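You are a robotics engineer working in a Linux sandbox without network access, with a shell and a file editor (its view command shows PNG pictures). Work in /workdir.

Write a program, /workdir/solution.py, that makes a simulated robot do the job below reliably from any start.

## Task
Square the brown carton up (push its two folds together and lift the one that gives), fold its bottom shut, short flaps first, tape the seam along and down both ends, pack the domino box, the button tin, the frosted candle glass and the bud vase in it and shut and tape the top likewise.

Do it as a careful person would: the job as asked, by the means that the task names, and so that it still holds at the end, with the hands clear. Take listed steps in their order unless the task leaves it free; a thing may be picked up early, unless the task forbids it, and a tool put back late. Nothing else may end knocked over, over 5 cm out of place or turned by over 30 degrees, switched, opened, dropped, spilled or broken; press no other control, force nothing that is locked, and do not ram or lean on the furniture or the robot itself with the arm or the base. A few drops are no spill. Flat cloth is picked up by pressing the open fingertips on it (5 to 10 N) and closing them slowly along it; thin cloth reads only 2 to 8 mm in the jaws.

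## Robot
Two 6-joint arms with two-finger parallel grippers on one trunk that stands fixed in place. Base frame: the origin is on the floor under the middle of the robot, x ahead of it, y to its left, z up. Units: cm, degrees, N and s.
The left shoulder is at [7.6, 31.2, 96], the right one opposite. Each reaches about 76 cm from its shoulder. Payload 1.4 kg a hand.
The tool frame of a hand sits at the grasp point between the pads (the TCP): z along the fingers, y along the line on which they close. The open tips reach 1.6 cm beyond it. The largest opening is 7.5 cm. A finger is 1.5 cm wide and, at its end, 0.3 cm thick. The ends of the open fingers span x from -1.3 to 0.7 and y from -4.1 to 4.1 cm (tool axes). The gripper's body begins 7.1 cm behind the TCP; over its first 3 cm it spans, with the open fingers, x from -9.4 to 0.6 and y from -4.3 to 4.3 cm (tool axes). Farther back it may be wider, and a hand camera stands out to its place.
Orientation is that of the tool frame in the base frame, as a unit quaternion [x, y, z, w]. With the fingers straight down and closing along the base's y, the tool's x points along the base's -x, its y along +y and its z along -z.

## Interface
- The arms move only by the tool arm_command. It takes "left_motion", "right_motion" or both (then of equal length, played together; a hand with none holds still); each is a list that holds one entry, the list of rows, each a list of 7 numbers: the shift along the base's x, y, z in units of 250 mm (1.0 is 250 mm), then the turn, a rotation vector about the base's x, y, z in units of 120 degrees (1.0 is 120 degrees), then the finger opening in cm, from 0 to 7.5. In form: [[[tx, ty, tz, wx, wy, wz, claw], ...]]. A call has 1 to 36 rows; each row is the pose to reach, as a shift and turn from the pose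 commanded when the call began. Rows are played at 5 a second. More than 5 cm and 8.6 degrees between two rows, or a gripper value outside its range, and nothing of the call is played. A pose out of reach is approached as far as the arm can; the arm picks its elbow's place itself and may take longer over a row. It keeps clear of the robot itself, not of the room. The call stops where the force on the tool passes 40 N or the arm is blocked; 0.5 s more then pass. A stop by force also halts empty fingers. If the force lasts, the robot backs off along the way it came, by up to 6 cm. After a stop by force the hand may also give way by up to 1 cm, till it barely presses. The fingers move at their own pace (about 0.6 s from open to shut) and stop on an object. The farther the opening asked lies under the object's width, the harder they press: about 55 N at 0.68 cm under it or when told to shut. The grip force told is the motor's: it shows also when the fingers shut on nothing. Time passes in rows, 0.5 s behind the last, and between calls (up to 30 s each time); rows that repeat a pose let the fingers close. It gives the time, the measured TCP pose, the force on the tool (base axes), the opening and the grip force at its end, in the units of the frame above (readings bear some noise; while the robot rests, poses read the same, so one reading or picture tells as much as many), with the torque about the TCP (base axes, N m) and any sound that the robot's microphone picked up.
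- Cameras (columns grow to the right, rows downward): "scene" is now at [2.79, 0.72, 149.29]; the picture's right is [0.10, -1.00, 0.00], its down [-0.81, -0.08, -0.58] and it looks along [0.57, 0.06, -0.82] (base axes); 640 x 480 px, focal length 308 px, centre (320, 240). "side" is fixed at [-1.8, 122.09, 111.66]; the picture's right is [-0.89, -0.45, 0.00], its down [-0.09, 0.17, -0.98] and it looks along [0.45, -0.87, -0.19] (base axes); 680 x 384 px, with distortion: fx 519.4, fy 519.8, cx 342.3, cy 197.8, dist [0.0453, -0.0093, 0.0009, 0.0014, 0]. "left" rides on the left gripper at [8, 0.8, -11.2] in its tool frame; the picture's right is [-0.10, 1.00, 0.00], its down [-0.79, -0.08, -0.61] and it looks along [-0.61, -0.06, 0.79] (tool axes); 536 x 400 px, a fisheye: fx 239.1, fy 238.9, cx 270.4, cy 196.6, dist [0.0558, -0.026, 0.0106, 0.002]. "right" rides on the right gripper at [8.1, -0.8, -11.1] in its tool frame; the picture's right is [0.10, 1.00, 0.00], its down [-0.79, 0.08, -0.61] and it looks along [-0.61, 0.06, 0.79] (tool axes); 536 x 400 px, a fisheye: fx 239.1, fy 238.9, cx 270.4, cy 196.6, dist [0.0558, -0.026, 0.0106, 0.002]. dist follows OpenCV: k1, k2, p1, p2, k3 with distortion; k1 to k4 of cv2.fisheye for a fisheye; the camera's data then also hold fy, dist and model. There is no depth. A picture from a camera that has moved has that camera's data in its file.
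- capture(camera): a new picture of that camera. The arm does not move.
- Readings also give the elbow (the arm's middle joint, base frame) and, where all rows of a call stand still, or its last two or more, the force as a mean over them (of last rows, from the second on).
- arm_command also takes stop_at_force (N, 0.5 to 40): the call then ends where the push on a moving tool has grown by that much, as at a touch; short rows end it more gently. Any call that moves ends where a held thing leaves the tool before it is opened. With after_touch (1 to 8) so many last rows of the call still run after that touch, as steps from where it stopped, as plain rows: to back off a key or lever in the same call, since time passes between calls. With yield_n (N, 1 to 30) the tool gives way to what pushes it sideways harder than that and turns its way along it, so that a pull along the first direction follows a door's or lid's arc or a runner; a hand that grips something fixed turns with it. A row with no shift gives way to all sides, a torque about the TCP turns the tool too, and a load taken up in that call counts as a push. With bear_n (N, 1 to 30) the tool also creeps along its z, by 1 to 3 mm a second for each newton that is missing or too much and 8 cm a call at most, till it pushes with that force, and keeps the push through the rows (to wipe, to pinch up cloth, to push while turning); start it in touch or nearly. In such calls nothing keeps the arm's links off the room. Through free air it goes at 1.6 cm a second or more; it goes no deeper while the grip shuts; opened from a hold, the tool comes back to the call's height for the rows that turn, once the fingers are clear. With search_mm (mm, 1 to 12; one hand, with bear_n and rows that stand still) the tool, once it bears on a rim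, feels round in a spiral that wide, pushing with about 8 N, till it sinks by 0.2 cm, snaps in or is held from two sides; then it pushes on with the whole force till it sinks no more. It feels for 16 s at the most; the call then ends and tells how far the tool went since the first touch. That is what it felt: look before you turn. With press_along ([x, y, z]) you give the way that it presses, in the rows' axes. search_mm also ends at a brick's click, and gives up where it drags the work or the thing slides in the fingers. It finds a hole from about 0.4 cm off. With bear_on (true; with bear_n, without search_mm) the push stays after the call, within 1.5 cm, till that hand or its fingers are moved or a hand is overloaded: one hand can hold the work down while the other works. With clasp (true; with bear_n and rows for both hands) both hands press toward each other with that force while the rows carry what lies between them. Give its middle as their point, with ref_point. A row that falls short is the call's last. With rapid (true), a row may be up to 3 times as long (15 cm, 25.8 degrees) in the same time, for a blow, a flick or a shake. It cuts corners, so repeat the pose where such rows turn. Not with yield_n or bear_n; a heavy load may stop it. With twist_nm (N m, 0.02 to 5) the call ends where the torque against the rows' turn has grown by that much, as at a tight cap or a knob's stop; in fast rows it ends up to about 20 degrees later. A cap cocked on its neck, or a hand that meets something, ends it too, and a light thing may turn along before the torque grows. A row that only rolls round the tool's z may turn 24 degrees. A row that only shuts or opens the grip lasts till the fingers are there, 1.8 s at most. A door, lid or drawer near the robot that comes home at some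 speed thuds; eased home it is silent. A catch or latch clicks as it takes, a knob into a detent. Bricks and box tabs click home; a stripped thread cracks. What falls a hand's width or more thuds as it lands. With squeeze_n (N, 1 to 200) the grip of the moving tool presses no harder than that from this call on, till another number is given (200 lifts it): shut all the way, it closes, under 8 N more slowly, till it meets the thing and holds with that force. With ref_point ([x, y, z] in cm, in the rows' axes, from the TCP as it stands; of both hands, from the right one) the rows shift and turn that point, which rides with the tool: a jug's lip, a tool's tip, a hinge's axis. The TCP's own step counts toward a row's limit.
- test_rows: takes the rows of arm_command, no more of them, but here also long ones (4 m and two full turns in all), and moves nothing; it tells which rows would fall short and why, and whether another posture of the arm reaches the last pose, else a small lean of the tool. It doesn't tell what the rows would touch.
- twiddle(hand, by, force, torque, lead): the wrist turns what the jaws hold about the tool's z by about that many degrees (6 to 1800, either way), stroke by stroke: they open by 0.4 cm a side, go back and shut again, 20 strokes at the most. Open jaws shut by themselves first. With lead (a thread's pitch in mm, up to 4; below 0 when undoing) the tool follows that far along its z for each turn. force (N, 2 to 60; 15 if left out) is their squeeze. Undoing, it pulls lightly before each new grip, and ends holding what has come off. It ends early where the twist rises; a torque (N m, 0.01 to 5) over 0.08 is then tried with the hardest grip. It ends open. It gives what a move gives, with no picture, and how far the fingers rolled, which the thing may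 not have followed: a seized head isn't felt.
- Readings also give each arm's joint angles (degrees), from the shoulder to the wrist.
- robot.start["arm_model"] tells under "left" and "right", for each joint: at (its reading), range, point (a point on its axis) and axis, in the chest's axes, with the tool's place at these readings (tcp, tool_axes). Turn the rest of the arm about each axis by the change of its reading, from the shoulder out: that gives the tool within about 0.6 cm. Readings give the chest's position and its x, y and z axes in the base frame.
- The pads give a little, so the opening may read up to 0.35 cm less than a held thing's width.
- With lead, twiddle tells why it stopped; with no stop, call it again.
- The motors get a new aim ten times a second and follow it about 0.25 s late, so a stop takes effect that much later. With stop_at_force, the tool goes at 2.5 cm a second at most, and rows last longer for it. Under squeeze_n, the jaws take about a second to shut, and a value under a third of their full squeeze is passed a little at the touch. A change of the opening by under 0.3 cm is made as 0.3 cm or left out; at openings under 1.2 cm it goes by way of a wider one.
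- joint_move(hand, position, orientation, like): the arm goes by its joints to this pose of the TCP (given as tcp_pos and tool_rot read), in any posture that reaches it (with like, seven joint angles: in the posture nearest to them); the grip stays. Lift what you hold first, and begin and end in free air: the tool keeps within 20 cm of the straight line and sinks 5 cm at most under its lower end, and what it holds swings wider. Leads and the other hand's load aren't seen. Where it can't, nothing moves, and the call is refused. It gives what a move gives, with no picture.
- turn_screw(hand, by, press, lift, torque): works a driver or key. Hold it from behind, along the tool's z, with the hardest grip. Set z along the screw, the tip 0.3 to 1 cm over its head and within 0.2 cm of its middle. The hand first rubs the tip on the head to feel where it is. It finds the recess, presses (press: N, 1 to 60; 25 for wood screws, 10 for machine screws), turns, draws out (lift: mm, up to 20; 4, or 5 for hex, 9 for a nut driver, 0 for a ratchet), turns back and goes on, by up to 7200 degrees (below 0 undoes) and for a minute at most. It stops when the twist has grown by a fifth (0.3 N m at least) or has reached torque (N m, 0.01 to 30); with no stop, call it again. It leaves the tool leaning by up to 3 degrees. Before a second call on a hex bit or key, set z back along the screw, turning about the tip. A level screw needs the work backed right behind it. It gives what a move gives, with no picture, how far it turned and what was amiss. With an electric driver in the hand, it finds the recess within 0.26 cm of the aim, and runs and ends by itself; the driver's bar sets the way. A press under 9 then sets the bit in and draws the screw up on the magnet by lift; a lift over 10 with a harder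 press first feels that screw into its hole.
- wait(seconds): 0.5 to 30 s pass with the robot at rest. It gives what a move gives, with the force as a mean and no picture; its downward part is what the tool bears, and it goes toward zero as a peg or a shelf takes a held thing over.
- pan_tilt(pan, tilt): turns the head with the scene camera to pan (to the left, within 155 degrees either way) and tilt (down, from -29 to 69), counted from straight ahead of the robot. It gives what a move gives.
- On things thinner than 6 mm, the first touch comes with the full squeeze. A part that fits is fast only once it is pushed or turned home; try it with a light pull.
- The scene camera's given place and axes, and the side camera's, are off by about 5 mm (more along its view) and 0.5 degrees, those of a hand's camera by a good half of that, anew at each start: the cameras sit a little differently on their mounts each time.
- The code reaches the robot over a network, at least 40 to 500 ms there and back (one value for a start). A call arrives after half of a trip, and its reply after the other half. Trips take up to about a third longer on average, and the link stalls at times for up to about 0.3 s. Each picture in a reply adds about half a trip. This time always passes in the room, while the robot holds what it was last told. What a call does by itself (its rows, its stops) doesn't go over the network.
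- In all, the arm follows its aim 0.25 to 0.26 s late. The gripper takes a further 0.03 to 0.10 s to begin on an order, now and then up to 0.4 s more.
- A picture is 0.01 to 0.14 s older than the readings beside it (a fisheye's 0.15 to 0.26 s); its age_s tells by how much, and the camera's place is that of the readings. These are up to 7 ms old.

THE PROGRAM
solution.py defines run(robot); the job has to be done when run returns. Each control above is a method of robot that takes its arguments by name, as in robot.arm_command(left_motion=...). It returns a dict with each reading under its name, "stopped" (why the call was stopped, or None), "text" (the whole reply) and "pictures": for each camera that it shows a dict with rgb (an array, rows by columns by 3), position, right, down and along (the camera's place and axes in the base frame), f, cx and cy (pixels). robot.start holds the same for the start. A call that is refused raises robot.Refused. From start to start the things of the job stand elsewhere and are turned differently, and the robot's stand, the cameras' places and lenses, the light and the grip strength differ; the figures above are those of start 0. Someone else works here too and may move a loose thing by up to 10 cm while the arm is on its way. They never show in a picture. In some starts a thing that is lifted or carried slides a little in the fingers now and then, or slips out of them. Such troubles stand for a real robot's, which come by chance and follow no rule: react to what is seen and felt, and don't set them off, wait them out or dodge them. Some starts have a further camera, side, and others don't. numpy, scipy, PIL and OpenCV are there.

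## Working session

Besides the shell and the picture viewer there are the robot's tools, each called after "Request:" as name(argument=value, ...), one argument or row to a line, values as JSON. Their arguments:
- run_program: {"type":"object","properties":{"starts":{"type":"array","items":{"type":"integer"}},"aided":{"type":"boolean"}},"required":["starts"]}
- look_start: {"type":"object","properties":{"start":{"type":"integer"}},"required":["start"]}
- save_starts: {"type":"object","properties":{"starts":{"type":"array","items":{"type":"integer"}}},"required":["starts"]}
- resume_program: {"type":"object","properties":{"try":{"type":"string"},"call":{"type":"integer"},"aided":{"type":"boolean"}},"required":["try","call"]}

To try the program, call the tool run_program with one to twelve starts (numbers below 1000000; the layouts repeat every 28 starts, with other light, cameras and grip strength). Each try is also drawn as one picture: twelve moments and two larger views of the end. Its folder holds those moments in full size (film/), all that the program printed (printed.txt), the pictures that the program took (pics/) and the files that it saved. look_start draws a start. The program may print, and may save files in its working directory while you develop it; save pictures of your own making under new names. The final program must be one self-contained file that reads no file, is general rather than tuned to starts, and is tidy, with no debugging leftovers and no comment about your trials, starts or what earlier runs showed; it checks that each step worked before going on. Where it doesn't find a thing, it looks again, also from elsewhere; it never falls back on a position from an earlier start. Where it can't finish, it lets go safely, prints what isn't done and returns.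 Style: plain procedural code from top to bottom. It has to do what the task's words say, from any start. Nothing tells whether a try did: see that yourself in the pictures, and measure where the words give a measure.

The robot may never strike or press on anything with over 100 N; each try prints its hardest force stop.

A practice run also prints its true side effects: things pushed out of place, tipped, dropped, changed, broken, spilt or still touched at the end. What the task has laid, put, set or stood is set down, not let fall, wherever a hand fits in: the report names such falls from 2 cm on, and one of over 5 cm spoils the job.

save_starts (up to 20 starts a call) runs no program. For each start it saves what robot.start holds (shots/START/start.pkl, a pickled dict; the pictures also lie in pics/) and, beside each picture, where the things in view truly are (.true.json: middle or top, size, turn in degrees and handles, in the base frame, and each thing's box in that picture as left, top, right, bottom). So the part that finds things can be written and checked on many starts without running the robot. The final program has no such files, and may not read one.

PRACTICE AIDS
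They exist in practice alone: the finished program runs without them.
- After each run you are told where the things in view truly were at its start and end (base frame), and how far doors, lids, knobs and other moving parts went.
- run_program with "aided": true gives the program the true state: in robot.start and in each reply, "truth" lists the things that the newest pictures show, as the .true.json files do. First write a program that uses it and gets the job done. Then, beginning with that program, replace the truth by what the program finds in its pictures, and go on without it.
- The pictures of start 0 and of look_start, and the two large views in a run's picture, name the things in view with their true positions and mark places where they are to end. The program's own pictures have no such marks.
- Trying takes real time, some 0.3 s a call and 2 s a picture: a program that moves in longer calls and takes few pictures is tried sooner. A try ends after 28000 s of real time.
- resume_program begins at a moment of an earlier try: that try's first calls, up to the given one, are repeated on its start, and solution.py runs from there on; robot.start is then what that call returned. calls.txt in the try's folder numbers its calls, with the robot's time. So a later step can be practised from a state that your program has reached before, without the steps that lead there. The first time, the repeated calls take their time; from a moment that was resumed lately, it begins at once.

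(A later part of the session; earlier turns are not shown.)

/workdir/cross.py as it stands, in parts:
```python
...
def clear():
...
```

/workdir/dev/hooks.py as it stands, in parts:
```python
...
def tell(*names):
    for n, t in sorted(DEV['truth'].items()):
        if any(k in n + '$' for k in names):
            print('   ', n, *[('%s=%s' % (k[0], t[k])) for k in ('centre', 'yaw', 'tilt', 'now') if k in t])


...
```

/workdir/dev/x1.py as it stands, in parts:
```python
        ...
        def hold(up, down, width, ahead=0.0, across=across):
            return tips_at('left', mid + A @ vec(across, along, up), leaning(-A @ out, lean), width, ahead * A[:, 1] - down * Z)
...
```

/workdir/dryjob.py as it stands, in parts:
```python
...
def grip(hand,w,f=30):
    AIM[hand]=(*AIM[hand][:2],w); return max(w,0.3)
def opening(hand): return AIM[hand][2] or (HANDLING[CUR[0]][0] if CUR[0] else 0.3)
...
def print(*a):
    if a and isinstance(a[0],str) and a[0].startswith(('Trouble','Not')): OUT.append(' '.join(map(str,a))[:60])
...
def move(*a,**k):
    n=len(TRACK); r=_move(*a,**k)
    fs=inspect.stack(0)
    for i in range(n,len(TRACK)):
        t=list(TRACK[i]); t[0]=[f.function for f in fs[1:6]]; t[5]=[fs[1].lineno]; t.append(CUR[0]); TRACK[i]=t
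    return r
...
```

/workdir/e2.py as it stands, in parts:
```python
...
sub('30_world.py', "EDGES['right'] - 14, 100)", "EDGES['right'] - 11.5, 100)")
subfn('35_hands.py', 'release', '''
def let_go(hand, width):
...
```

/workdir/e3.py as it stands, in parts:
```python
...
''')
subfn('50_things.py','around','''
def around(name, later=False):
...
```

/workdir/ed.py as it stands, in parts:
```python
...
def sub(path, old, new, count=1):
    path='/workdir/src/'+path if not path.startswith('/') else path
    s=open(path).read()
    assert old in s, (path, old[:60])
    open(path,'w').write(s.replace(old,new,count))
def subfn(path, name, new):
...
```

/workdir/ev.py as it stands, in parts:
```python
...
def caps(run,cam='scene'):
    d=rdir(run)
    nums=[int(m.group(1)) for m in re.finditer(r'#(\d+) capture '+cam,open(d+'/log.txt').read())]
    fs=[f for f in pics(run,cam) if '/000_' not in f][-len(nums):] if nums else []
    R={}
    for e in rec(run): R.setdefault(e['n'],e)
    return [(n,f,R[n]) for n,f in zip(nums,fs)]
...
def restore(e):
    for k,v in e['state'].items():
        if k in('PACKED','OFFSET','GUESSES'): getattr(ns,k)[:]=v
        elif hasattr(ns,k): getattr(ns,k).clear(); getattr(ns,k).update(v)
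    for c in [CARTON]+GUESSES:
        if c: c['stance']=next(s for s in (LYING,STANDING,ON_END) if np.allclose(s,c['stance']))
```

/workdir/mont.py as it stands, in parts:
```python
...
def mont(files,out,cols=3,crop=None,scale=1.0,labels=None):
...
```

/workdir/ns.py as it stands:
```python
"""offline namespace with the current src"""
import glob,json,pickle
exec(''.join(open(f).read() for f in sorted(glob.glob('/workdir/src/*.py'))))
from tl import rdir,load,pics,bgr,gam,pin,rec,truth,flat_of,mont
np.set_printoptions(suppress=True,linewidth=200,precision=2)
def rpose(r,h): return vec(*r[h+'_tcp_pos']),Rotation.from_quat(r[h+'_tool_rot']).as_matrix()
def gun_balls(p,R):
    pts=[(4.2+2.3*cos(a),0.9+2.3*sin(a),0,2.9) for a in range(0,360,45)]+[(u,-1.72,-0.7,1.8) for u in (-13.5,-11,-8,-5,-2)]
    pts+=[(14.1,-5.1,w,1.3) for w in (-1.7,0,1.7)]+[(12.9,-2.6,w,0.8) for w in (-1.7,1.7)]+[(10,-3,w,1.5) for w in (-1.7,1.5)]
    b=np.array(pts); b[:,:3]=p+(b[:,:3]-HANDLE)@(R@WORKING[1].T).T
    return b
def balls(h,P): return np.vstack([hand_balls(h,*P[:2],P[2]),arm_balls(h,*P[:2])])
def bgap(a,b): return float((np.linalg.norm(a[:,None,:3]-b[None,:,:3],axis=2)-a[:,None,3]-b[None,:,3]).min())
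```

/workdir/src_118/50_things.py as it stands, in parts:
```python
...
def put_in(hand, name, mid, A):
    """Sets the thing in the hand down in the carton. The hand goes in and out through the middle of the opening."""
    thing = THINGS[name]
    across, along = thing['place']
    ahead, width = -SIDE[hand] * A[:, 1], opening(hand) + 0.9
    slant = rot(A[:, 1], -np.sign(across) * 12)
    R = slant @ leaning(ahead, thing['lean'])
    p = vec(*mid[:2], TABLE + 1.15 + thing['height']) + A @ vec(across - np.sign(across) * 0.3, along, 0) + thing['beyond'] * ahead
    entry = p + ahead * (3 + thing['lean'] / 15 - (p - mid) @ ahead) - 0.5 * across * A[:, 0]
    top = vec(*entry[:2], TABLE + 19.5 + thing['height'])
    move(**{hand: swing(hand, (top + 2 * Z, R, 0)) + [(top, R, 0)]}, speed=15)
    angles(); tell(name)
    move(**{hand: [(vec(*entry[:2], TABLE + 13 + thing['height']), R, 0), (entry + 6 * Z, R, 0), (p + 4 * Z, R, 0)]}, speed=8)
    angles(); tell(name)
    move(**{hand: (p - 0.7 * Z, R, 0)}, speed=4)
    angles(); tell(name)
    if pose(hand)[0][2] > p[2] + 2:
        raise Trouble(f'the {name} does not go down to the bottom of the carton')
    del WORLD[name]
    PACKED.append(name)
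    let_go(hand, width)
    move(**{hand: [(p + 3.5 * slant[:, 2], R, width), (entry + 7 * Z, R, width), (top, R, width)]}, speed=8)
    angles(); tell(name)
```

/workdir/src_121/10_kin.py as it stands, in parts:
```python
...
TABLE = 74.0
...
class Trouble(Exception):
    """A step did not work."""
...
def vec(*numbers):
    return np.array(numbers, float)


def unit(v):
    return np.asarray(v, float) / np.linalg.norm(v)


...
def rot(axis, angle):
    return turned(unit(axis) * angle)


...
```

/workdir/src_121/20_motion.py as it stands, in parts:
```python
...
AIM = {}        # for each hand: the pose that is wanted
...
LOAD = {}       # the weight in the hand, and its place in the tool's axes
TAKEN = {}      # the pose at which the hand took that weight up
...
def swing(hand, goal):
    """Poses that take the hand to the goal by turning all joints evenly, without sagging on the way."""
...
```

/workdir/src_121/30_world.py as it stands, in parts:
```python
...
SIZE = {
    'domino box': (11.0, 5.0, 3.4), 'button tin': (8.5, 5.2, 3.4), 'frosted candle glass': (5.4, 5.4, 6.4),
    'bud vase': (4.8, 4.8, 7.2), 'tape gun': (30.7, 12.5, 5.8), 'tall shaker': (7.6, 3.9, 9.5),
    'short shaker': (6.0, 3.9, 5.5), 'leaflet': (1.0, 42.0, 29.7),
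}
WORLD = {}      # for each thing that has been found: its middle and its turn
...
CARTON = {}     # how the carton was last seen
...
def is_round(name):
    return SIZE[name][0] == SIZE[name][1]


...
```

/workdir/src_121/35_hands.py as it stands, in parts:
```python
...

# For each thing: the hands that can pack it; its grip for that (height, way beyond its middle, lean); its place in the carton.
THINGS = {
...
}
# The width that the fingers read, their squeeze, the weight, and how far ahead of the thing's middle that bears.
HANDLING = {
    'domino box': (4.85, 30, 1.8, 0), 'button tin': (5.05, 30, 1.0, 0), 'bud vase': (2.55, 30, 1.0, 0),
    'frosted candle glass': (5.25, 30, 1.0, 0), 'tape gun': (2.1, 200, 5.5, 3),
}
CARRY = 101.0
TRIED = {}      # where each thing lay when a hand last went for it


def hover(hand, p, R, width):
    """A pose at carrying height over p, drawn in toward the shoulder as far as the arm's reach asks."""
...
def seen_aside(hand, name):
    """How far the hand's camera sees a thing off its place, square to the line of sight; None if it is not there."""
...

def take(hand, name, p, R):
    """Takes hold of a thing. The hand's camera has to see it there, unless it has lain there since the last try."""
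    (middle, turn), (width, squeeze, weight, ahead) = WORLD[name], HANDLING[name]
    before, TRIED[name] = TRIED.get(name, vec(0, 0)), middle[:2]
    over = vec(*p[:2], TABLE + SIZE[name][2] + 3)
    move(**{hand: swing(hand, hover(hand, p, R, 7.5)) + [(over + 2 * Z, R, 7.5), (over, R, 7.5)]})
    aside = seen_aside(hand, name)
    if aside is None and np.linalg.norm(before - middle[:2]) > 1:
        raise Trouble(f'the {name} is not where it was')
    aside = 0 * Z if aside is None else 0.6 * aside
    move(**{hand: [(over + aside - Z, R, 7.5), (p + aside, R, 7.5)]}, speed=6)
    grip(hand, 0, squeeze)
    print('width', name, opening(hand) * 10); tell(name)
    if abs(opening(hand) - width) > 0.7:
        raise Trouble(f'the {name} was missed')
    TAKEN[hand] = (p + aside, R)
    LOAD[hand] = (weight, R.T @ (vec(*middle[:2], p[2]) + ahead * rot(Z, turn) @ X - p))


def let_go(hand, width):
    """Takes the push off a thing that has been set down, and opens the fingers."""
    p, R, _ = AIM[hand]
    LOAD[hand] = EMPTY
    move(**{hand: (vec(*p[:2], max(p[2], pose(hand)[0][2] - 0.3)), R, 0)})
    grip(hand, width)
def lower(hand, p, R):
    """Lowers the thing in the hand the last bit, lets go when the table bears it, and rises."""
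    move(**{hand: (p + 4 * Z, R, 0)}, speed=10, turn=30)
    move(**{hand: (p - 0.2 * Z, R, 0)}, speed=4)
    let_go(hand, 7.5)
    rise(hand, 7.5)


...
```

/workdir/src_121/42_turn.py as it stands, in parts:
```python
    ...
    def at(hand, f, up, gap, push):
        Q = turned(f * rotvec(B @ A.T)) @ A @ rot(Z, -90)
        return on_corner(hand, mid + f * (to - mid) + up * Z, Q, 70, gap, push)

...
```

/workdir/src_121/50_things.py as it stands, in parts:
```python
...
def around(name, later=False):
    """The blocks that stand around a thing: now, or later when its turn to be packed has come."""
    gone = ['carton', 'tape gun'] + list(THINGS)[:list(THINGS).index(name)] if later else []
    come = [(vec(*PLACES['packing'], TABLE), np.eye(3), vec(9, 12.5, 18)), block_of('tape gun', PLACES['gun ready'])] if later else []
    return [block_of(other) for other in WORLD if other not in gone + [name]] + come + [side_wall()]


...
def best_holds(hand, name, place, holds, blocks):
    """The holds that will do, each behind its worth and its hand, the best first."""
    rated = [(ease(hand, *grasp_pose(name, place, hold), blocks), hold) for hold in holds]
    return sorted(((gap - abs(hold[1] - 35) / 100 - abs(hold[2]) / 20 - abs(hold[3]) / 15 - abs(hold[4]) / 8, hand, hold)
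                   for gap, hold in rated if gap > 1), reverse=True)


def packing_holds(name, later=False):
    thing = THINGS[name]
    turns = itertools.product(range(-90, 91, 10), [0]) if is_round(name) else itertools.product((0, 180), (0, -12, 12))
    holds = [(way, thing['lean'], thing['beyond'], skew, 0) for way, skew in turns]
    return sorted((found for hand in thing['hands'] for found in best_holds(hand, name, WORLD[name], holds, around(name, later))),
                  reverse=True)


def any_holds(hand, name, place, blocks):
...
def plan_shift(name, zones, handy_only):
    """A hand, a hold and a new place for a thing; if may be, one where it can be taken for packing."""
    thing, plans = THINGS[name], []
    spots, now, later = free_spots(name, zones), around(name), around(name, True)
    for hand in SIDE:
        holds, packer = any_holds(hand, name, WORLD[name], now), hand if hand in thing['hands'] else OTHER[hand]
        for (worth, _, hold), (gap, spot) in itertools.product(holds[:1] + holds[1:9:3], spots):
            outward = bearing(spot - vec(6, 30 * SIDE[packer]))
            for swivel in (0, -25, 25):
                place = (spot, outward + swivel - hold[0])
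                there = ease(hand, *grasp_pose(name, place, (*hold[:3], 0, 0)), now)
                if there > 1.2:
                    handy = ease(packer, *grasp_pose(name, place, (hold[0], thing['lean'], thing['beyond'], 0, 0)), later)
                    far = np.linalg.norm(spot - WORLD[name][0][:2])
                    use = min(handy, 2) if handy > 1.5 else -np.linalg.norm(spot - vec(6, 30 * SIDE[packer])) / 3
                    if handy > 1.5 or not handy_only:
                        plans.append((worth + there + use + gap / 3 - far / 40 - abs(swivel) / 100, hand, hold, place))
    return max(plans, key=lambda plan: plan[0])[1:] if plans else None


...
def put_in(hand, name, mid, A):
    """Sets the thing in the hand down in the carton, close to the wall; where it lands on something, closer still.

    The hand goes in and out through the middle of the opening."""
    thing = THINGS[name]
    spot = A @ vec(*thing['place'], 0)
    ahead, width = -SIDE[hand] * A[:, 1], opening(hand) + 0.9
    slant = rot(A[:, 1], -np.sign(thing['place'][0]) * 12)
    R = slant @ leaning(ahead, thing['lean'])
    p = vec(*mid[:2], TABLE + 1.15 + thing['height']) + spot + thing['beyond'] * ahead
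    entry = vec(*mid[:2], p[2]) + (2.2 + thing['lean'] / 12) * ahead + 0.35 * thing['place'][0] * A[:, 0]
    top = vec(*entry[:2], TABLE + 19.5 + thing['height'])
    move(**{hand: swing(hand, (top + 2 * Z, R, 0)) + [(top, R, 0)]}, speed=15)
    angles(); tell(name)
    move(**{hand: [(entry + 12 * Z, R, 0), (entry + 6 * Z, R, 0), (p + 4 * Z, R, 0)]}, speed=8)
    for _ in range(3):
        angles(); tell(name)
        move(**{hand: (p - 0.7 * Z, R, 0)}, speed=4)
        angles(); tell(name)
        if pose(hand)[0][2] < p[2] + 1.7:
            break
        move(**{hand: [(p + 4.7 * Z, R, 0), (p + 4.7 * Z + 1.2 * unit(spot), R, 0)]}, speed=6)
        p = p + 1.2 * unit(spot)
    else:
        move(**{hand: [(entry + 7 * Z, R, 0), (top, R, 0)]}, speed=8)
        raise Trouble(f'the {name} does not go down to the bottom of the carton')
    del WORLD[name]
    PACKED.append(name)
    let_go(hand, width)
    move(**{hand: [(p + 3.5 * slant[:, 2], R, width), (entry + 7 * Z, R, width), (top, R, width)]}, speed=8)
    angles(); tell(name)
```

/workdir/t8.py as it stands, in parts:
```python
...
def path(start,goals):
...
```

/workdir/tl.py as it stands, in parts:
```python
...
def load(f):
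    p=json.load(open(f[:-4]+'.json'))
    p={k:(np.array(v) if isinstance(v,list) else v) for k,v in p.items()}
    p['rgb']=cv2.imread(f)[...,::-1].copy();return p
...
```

```bash
cd /workdir && cat > e_tmp.py <<'E'
from ed import *
s=open('src/35_hands.py').read()
a=s.index('# For each thing: the hands that'); b=s.index('# The width that the fingers read')
s=s[:a]+'''# How each thing is gripped for packing: the height, the lean, and for each hand that can do it how far beyond the
# thing's middle it grips and where in the carton (across, along) it then has room to go down.
THINGS = {
    'domino box': dict(height=2.4, lean=24, hands=dict(left=(1.8, 3.9, -4.2), right=(3.9, 3.9, 3.0))),
    'button tin': dict(height=2.4, lean=20, hands=dict(left=(2.0, -3.8, -3.7), right=(3.0, -3.8, 2.6))),
    'bud vase': dict(height=6.5, lean=48, hands=dict(right=(0.4, 2.7, 9.3))),
    'frosted candle glass': dict(height=4.6, lean=45, hands=dict(right=(0.0, -2.7, 7.8))),
}
'''+s[b:]
s=s.replace("TRIED = {}      # where each thing lay when a hand last went for it\n","TRIED = {}      # where each thing lay when a hand last went for it\nMISSED = []     # the things that the fingers have shut beside since they last held one\n")
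open('src/35_hands.py','w').write(s)
subfn('35_hands.py','take','''
def take(hand, name, p, R):
    """Takes hold of a thing, steering by the hand's camera, and deeper after a miss.

    The camera has to see the thing there, unless it has lain there since the last try."""
    (middle, turn), (width, squeeze, weight, ahead) = WORLD[name], HANDLING[name]
    before, TRIED[name] = TRIED.get(name, vec(0, 0)), middle[:2]
    over, off = vec(*p[:2], TABLE + SIZE[name][2] + 3), 0 * Z
    move(**{hand: swing(hand, hover(hand, p, R, 7.5)) + [(over + 2 * Z, R, 7.5), (over, R, 7.5)]})
    for spot in (over - 0.5 * Z, p + 0.5 * min(MISSED.count(name), 2) * R[:, 2]):
        aside = seen_aside(hand, name)
        if aside is None and np.linalg.norm(before - middle[:2]) > 1:
            raise Trouble(f'the {name} is not where it was')
        off = off if aside is None else aside * vec(0.75, 0.75, 1.0)
        move(**{hand: (spot + off, R, 7.5)}, speed=6)
    grip(hand, 0, squeeze)
    print('width', name, opening(hand) * 10); tell(name)
    if abs(opening(hand) - width) > 0.7:
        MISSED.append(name)
        raise Trouble(f'the {name} was missed')
    MISSED.clear()
    TAKEN[hand] = AIM[hand][:2]
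    LOAD[hand] = (weight, R.T @ (vec(*middle[:2], p[2]) + ahead * rot(Z, turn) @ X - p))
''')
sub('35_hands.py',"    move(**{hand: (p - 0.2 * Z, R, 0)}, speed=4)","    move(**{hand: (vec(*p[:2], min(p[2], TAKEN[hand][0][2]) - 0.3), R, 0)}, speed=4)")
subfn('50_things.py','packing_holds','''
def packing_holds(name, later=False):
    thing, found = THINGS[name], []
    for hand, (beyond, _, _) in thing['hands'].items():
        turns = itertools.product(range(-90, 91, 10), [0]) if is_round(name) else itertools.product((0, 180), (0, -12, 12))
        found += best_holds(hand, name, WORLD[name], [(way, thing['lean'], beyond, skew, 0) for way, skew in turns], around(name, later))
    return sorted(found, reverse=True)
''')
sub('50_things.py',"(hold[0], thing['lean'], thing['beyond'], 0, 0)","(hold[0], thing['lean'], thing['hands'][packer][0], 0, 0)")
sub('50_things.py','''    spot = A @ vec(*thing['place'], 0)
''','''    _, across, along = thing['hands'][hand]
    closer = 1.2 * A @ unit(vec(across, along * is_round(name), 0))
''')
sub('50_things.py',"-np.sign(thing['place'][0]) * 12","-np.sign(across) * 12")
sub('50_things.py',"+ spot + thing['beyond'] * ahead","+ A @ vec(across, along, 0)")
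sub('50_things.py',"0.35 * thing['place'][0] * A[:, 0]","0.35 * across * A[:, 0]")
sub('50_things.py',"(p + 4.7 * Z + 1.2 * unit(spot), R, 0)","(p + 4.7 * Z + closer, R, 0)")
sub('50_things.py',"p = p + 1.2 * unit(spot)","p = p + closer")
E
python e_tmp.py; grep -n "'place'\|'beyond'" src/* dryjob.py dry.py | head; grep -v '^#' runs/121_start54/log.txt | sed -n '/MARK 12/,/MARK 14/p' | grep -E 'MARK|Trouble|see|held|tape |wall' | cut -c1-135 | awk '!s[$0]++' | awk '/^ *wall/{if(prev~/push/)next} {print; prev=$0}' | tail -42
```

```text
    see 5462/0.88 (1) [46.   0.1 86.6] turn 78.8 shear -2.0 flaps [48.0, 50.0, 88.0, 90.0] ERR [-0.  -0.1  0. ] 0.2 max 0.3
hand sees tape gun 6.1 [ 0.4 -0.5  0. ] 0.0 [ 0.4 -0.5 -0. ]
    red tape gun c=[43.3, -44.6, 76.9] y=34.0 t=1
    see 5464/0.88 (1) [46.   0.1 86.6] turn 78.8 shear -2.0 flaps [48.0, 50.0, 88.0, 90.0] ERR [-0.  -0.1  0. ] 0.2 max 0.3
     wall 87.4 bot 47 60 94 91 [46.1  0.8 86.7] 78.0
held 5.8 [46.6  1.1 79.6 -2.  90.  52.5 90.  90. ] [0.6 1.  0.8]
MARK 13 seal  327 t=614
    see 5870/0.93 (1) [44.1 -1.8 86.6] turn 63.6 shear -2.0 flaps [47.0, 48.0, 88.0, 90.0] ERR [ 0.  -0.1  0. ] 0.6 max 0.4
     wall 87.4 bot 47 47 93 91 [44.  -1.7 86.6] 60.8
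MARK 13 seal  333 t=630
    see 5507/0.87 5500/0.87 (2) [46.3 -0.1 86.6] turn 77.5 shear -2.0 flaps [48.0, 50.0, 88.0, 90.0] ERR [-0.  -0.1  0. ] 0.6 max 0.3
     wall 87.4 bot 47 48 92 - [46.3  0.  86.6] 74.9
hand sees tape gun 6.1 [ 0.1 -0.5  0. ] 0.8 [ 0.3 -0.4 -0. ]
    red tape gun c=[43.9, -45.9, 76.9] y=33.0 t=0
    see 5514/0.88 (1) [46.3 -0.1 86.6] turn 77.5 shear -2.0 flaps [48.0, 50.0, 88.0, 90.0] ERR [-0.1 -0.   0.1] 0.6 max 0.3
     wall 87.4 bot - 48 92 - [46.3  0.  86.6] 74.9
     wall 87.7 bot 86 65 91 91 [46.   0.7 86.5] 78.3
held 8.2 [46.2  0.5 78.4 -2.  90.  90.  90.  90. ] [-0.1  0.6  0.9]
MARK aim 349 t=666
Trouble: the roller has left the seam
MARK 13 seal  382 t=722
    see 5610/0.88 5739/0.89 (2) [44.1 -0.2 86.6] turn 76.4 shear -2.0 flaps [48.0, 52.0, 88.0, 90.0] ERR [-0.  -0.1 -0. ] 0.3 max 0.3
     wall 87.4 bot 49 48 91 - [44.  -0.1 86.6] 74.2
hand sees tape gun 7.1 [0.4 0.  0. ] 0.0 [ 0.1 -0.2 -0. ]
    red tape gun c=[46.8, -46.9, 76.9] y=33.0 t=0
MARK 13 seal  396 t=743
    see 5713/0.89 (1) [44.1 -0.2 86.6] turn 76.4 shear -2.0 flaps [48.0, 52.0, 88.0, 90.0] ERR [-0.  -0.1 -0. ] 0.3 max 0.3
hand sees tape gun 6.3 [ 0.3 -0.4  0. ] -0.8 [ 0.3 -0.4 -0. ]
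    red tape gun c=[43.3, -44.6, 76.9] y=34.0 t=0
    see 5731/0.89 (1) [44.1 -0.2 86.6] turn 76.4 shear -2.0 flaps [48.0, 52.0, 88.0, 90.0] ERR [-0.  -0.1 -0. ] 0.3 max 0.3
     wall 88.5 bot 90 90 91 91 [44.   0.1 86.6] 74.5
held 8.5 [43.9 -0.1 75.6 -2.  87.8 90.  90.  90. ] [-0.2  0.1 -0.8]
MARK aim 412 t=778
MARK half 434 t=808
     wall 88.6 bot 90 90 93 - [44.   0.2 86.6] 74.9
     wall 88.6 bot 90 90 93 - [44.   0.3 86.5] 74.9
     wall 88.6 bot 90 90 93 - [44.   0.4 86.5] 74.9
     wall 88.6 bot 90 90 92 - [44.1  0.2 86.6] 74.9
MARK 13 seal  463 t=874
    see 5759/0.87 5674/0.89 (2) [44.1  0.1 86.6] turn 75.4 shear -2.0 flaps [89.0, 90.0, 90.0, 90.0] ERR [-0.1 -0.1  0.1] -1.1 max 0.4
tape 9888888888888888888888888788888889898889899999989
MARK 14 turn_over  465 t=874
```

```bash
cd /workdir && awk '/^#(20[0-9]|21[0-9]) /{p=0} /^#(238|239|24[0-3]|31[0-3]|34[4-7]) /{p=1} /^#(244|314|348) /{p=0} p' runs/121_start54/log.txt | cut -c1-170; cat > t26.py <<'E'
from ev import *
import sys
run=sys.argv[1]; want=list(map(int,sys.argv[2:])); ims=[]
for n,f,e in caps(run):
    if n in want:
        a=gam(bgr(load(f)['rgb']),0.7)[110:300,230:450]; ims.append(cv2.resize(a,None,fx=2.3,fy=2.3,interpolation=cv2.INTER_CUBIC))
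mont(ims,'v/a.png',3,labels=list(map(str,want)))
E
grep -B1 '^held' runs/121_start54/log.txt | grep '#' | cut -d' ' -f1 | tr -d '#' | head -5 > /tmp/n; cat /tmp/n | xargs ./py t26.py 121_start54
```

```text
#238 capture scene
    see 5311/0.88 (1) [47.9 -0.2 86.6] turn 77.3 shear -2.0 flaps [48.0, 49.0, 87.0, 90.0] ERR [-0. -0.  0.] 0.4 max 0.4
     wall 87.4 bot - 48 91 - [47.9 -0.1 86.6] 74.9
#239 t=404 | L [ 41.9   1.5 103.8] e[-0.  -0.  -0.1] r[-0. -0.  0.] F[-0.  0.  0.] g7.50  
#240 t=408 | L [41.5  4.4 93.5] e[ 4.6 -1.4  7. ] r[ -4. -15.   2.] F[  2.  -5. -22.] g6.25  
     wall 87.4 bot 47 63 91 91 [47.5  0.8 86.8] 78.0
#241 t=416 | R [ 53.9 -21.4 115.8] e[-0.2 -6.2 -2.3] r[  4.  29. -20.] F[17. 23.  1.] g2.17  
#242 t=418 | R [ 54.2 -15.2 119.2] e[ 0.2 -0.   1.1] r[ 0. -3.  0.] F[-1. -0. -2.] g2.17  
#243 t=420 | R [ 56.8 -10.2 116.2] e[-0.1 -0.   0.9] r[ 0. -2.  1.] F[ 0.  0. -1.] g2.17  
#310 capture scene
    see 5464/0.88 (1) [46.   0.1 86.6] turn 78.8 shear -2.0 flaps [48.0, 50.0, 88.0, 90.0] ERR [-0.  -0.1  0. ] 0.2 max 0.3
     wall 87.4 bot 47 48 91 - [46.   0.1 86.6] 76.4
#311 t=568 | L [ 40.    1.6 103.7] e[ 0.  -0.  -0.1] r[ 0.  0. -0.] F[-0.  0.  0.] g7.50  
#312 t=572 | L [40.   4.8 93.5] e[ 4.9 -1.3  6.6] r[ -4. -15.   2.] F[  1.  -5. -21.] g5.92  
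     wall 87.4 bot 47 60 94 91 [46.1  0.8 86.7] 78.0
#313 t=580 | R [ 52.7 -20.2 116.1] e[ 0.3 -5.4 -2. ] r[  3.  27. -18.] F[15. 21.  2.] g2.17  
#344 t=652 | L [39.7  4.1 93.6] e[ 4.3 -2.   6.8] r[ -6. -14.   1.] F[  3.  -4. -22.] g6.01  
     wall 87.7 bot 86 65 91 91 [46.   0.7 86.5] 78.3
#345 t=660 | R [ 52.9 -21.9 114.6] e[ 0.5 -6.9 -3.5] r[  5.  33. -22.] F[18. 23.  2.] g2.17  
#346 t=663 | R [ 52.8 -14.9 118.5] e[0.3 0.1 0.4] r[-0. -2. -0.] F[-1. -1. -1.] g2.17  
#347 t=665 | R [ 55.2 -10.  116.1] e[-0.1  0.1  0.8] r[ 0. -2.  0.] F[-0. -0. -1.] g2.17  
```

View /workdir/v/a.png

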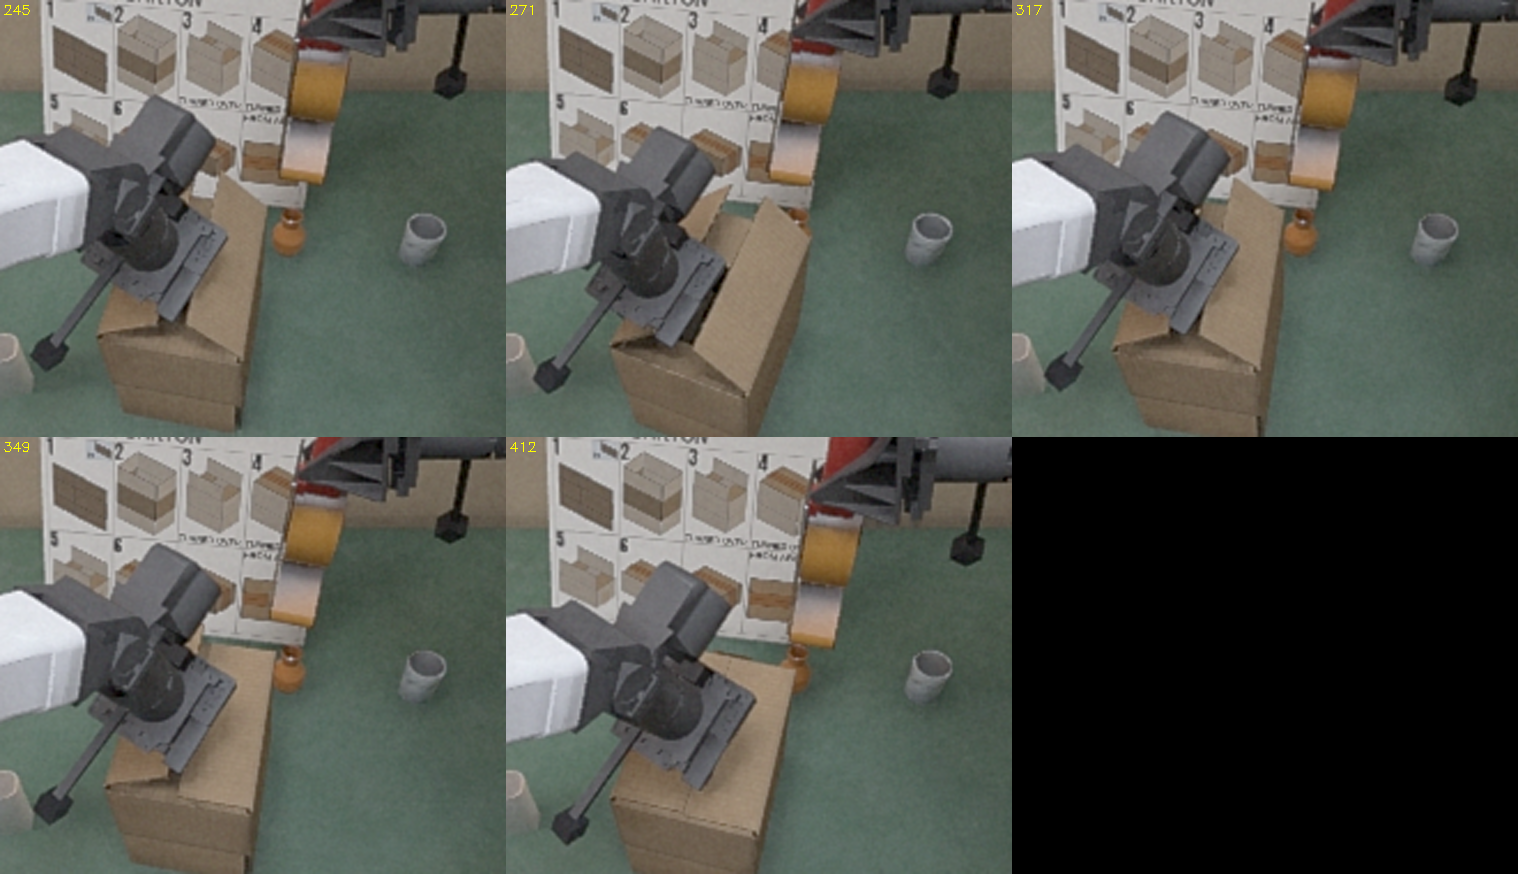

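```bash
cd /workdir && cat > t27.py <<'E'
from ev import *
import glob,os,sys
for d in sorted(sum((glob.glob('runs/'+a+'_*') for a in sys.argv[1:]),[])):
    run=os.path.basename(d); R={}
    for e in rec(run): R[e['n']]=e
    L=open(d+'/log.txt').read().split('\n'); out=[]
    for i,l in enumerate(L):
        if l.startswith('held'):
            n=int(re.match(r'#(\d+)',L[i-1]).group(1)); e=R[n-2]; restore(e)
            p,Q=rpose(e['r'],'left'); A=rot(Z,CARTON['turn']); at=A.T@(p+1.5*Q[:,2]-CARTON['mid'])
            T=e['truth']; k='top' if CARTON['shut'] else 'bottom'
            ang=[T.get('brown carton %s %s flap'%(s,k),{}).get('now',-1) for s in ('front','back')]
            out.append('%+.1f,%.1f(%.0f %.0f)'%(at[0],at[2],*ang))
    print(run[:3],run[9:],*out)
E
./py t27.py 121 120 118 113
```

```text
113 10 +0.4,5.5(88 90) +1.6,5.1(90 90) +0.6,5.6(89 90)
113 13 +0.3,5.6(90 87) +0.6,5.7(90 85)
113 15 +0.6,5.0(90 90) +0.6,5.1(90 90) +1.6,4.8(90 90)
113 21
113 26 +2.1,3.1(46 44) +2.1,3.7(46 40) +1.9,3.7(46 42) +1.8,3.6(46 43) +1.6,3.7(46 42) +1.9,3.6(46 41)
113 9 +0.3,5.6(90 90) +0.4,5.6(90 90)
118 16 -0.0,5.1(90 90) +0.5,5.2(90 90)
118 17 +0.2,5.6(90 89) +0.4,5.2(90 90) +0.2,5.2(90 90) +0.2,5.3(90 90) +0.3,5.2(90 90) +0.2,5.2(90 90)
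118 22 +0.4,5.1(90 87) -0.0,5.0(90 90)
118 23 -0.3,5.4(90 89) +0.1,5.2(90 90) +0.1,5.3(90 90) -0.0,5.2(90 90) -0.1,5.3(90 90)
118 24 +0.1,4.8(90 90) +0.4,4.9(90 90)
118 4 -0.3,5.8(90 90)
120 11 +0.3,5.6(90 86)
120 12 +0.2,5.3(90 90) +0.1,5.4(90 90)
120 17 +0.1,5.5(90 89) +0.3,5.7(90 88)
120 18 +1.3,6.2(82 62) +0.0,6.0(90 90) +2.8,5.2(47 36) +0.4,6.1(90 89)
120 23 -0.4,5.3(90 90) +0.1,5.5(90 88)
120 27 +0.4,5.6(90 90) +0.5,5.7(90 90)
120 3 -0.1,5.8(90 88)
120 5 +0.1,5.5(90 90) +0.3,5.7(90 90)
121 11 +0.3,5.5(90 86) +0.5,5.8(90 86)
121 20 +0.1,4.6(90 90) +0.4,4.6(90 90)
121 25 +0.3,5.2(90 90)
121 28 +0.2,5.4(90 89)
121 3 -0.3,5.8(90 89) +0.5,5.9(90 86)
121 32 -0.1,5.8(90 89) +0.4,5.8(90 87)
121 35 +0.0,5.5(90 90) +0.4,5.7(90 89)
121 36 +0.3,5.6(90 90) +0.5,5.8(90 90)
121 49 +0.0,5.9(90 88)
121 50 -0.0,5.0(90 89) +0.6,5.2(90 87)
121 54 +3.7,5.6(47 62) +3.0,3.1(46 48) +3.5,5.7(47 60) +2.5,5.7(86 65) +0.3,5.9(90 90)
121 6 -0.0,5.1(90 90)
```

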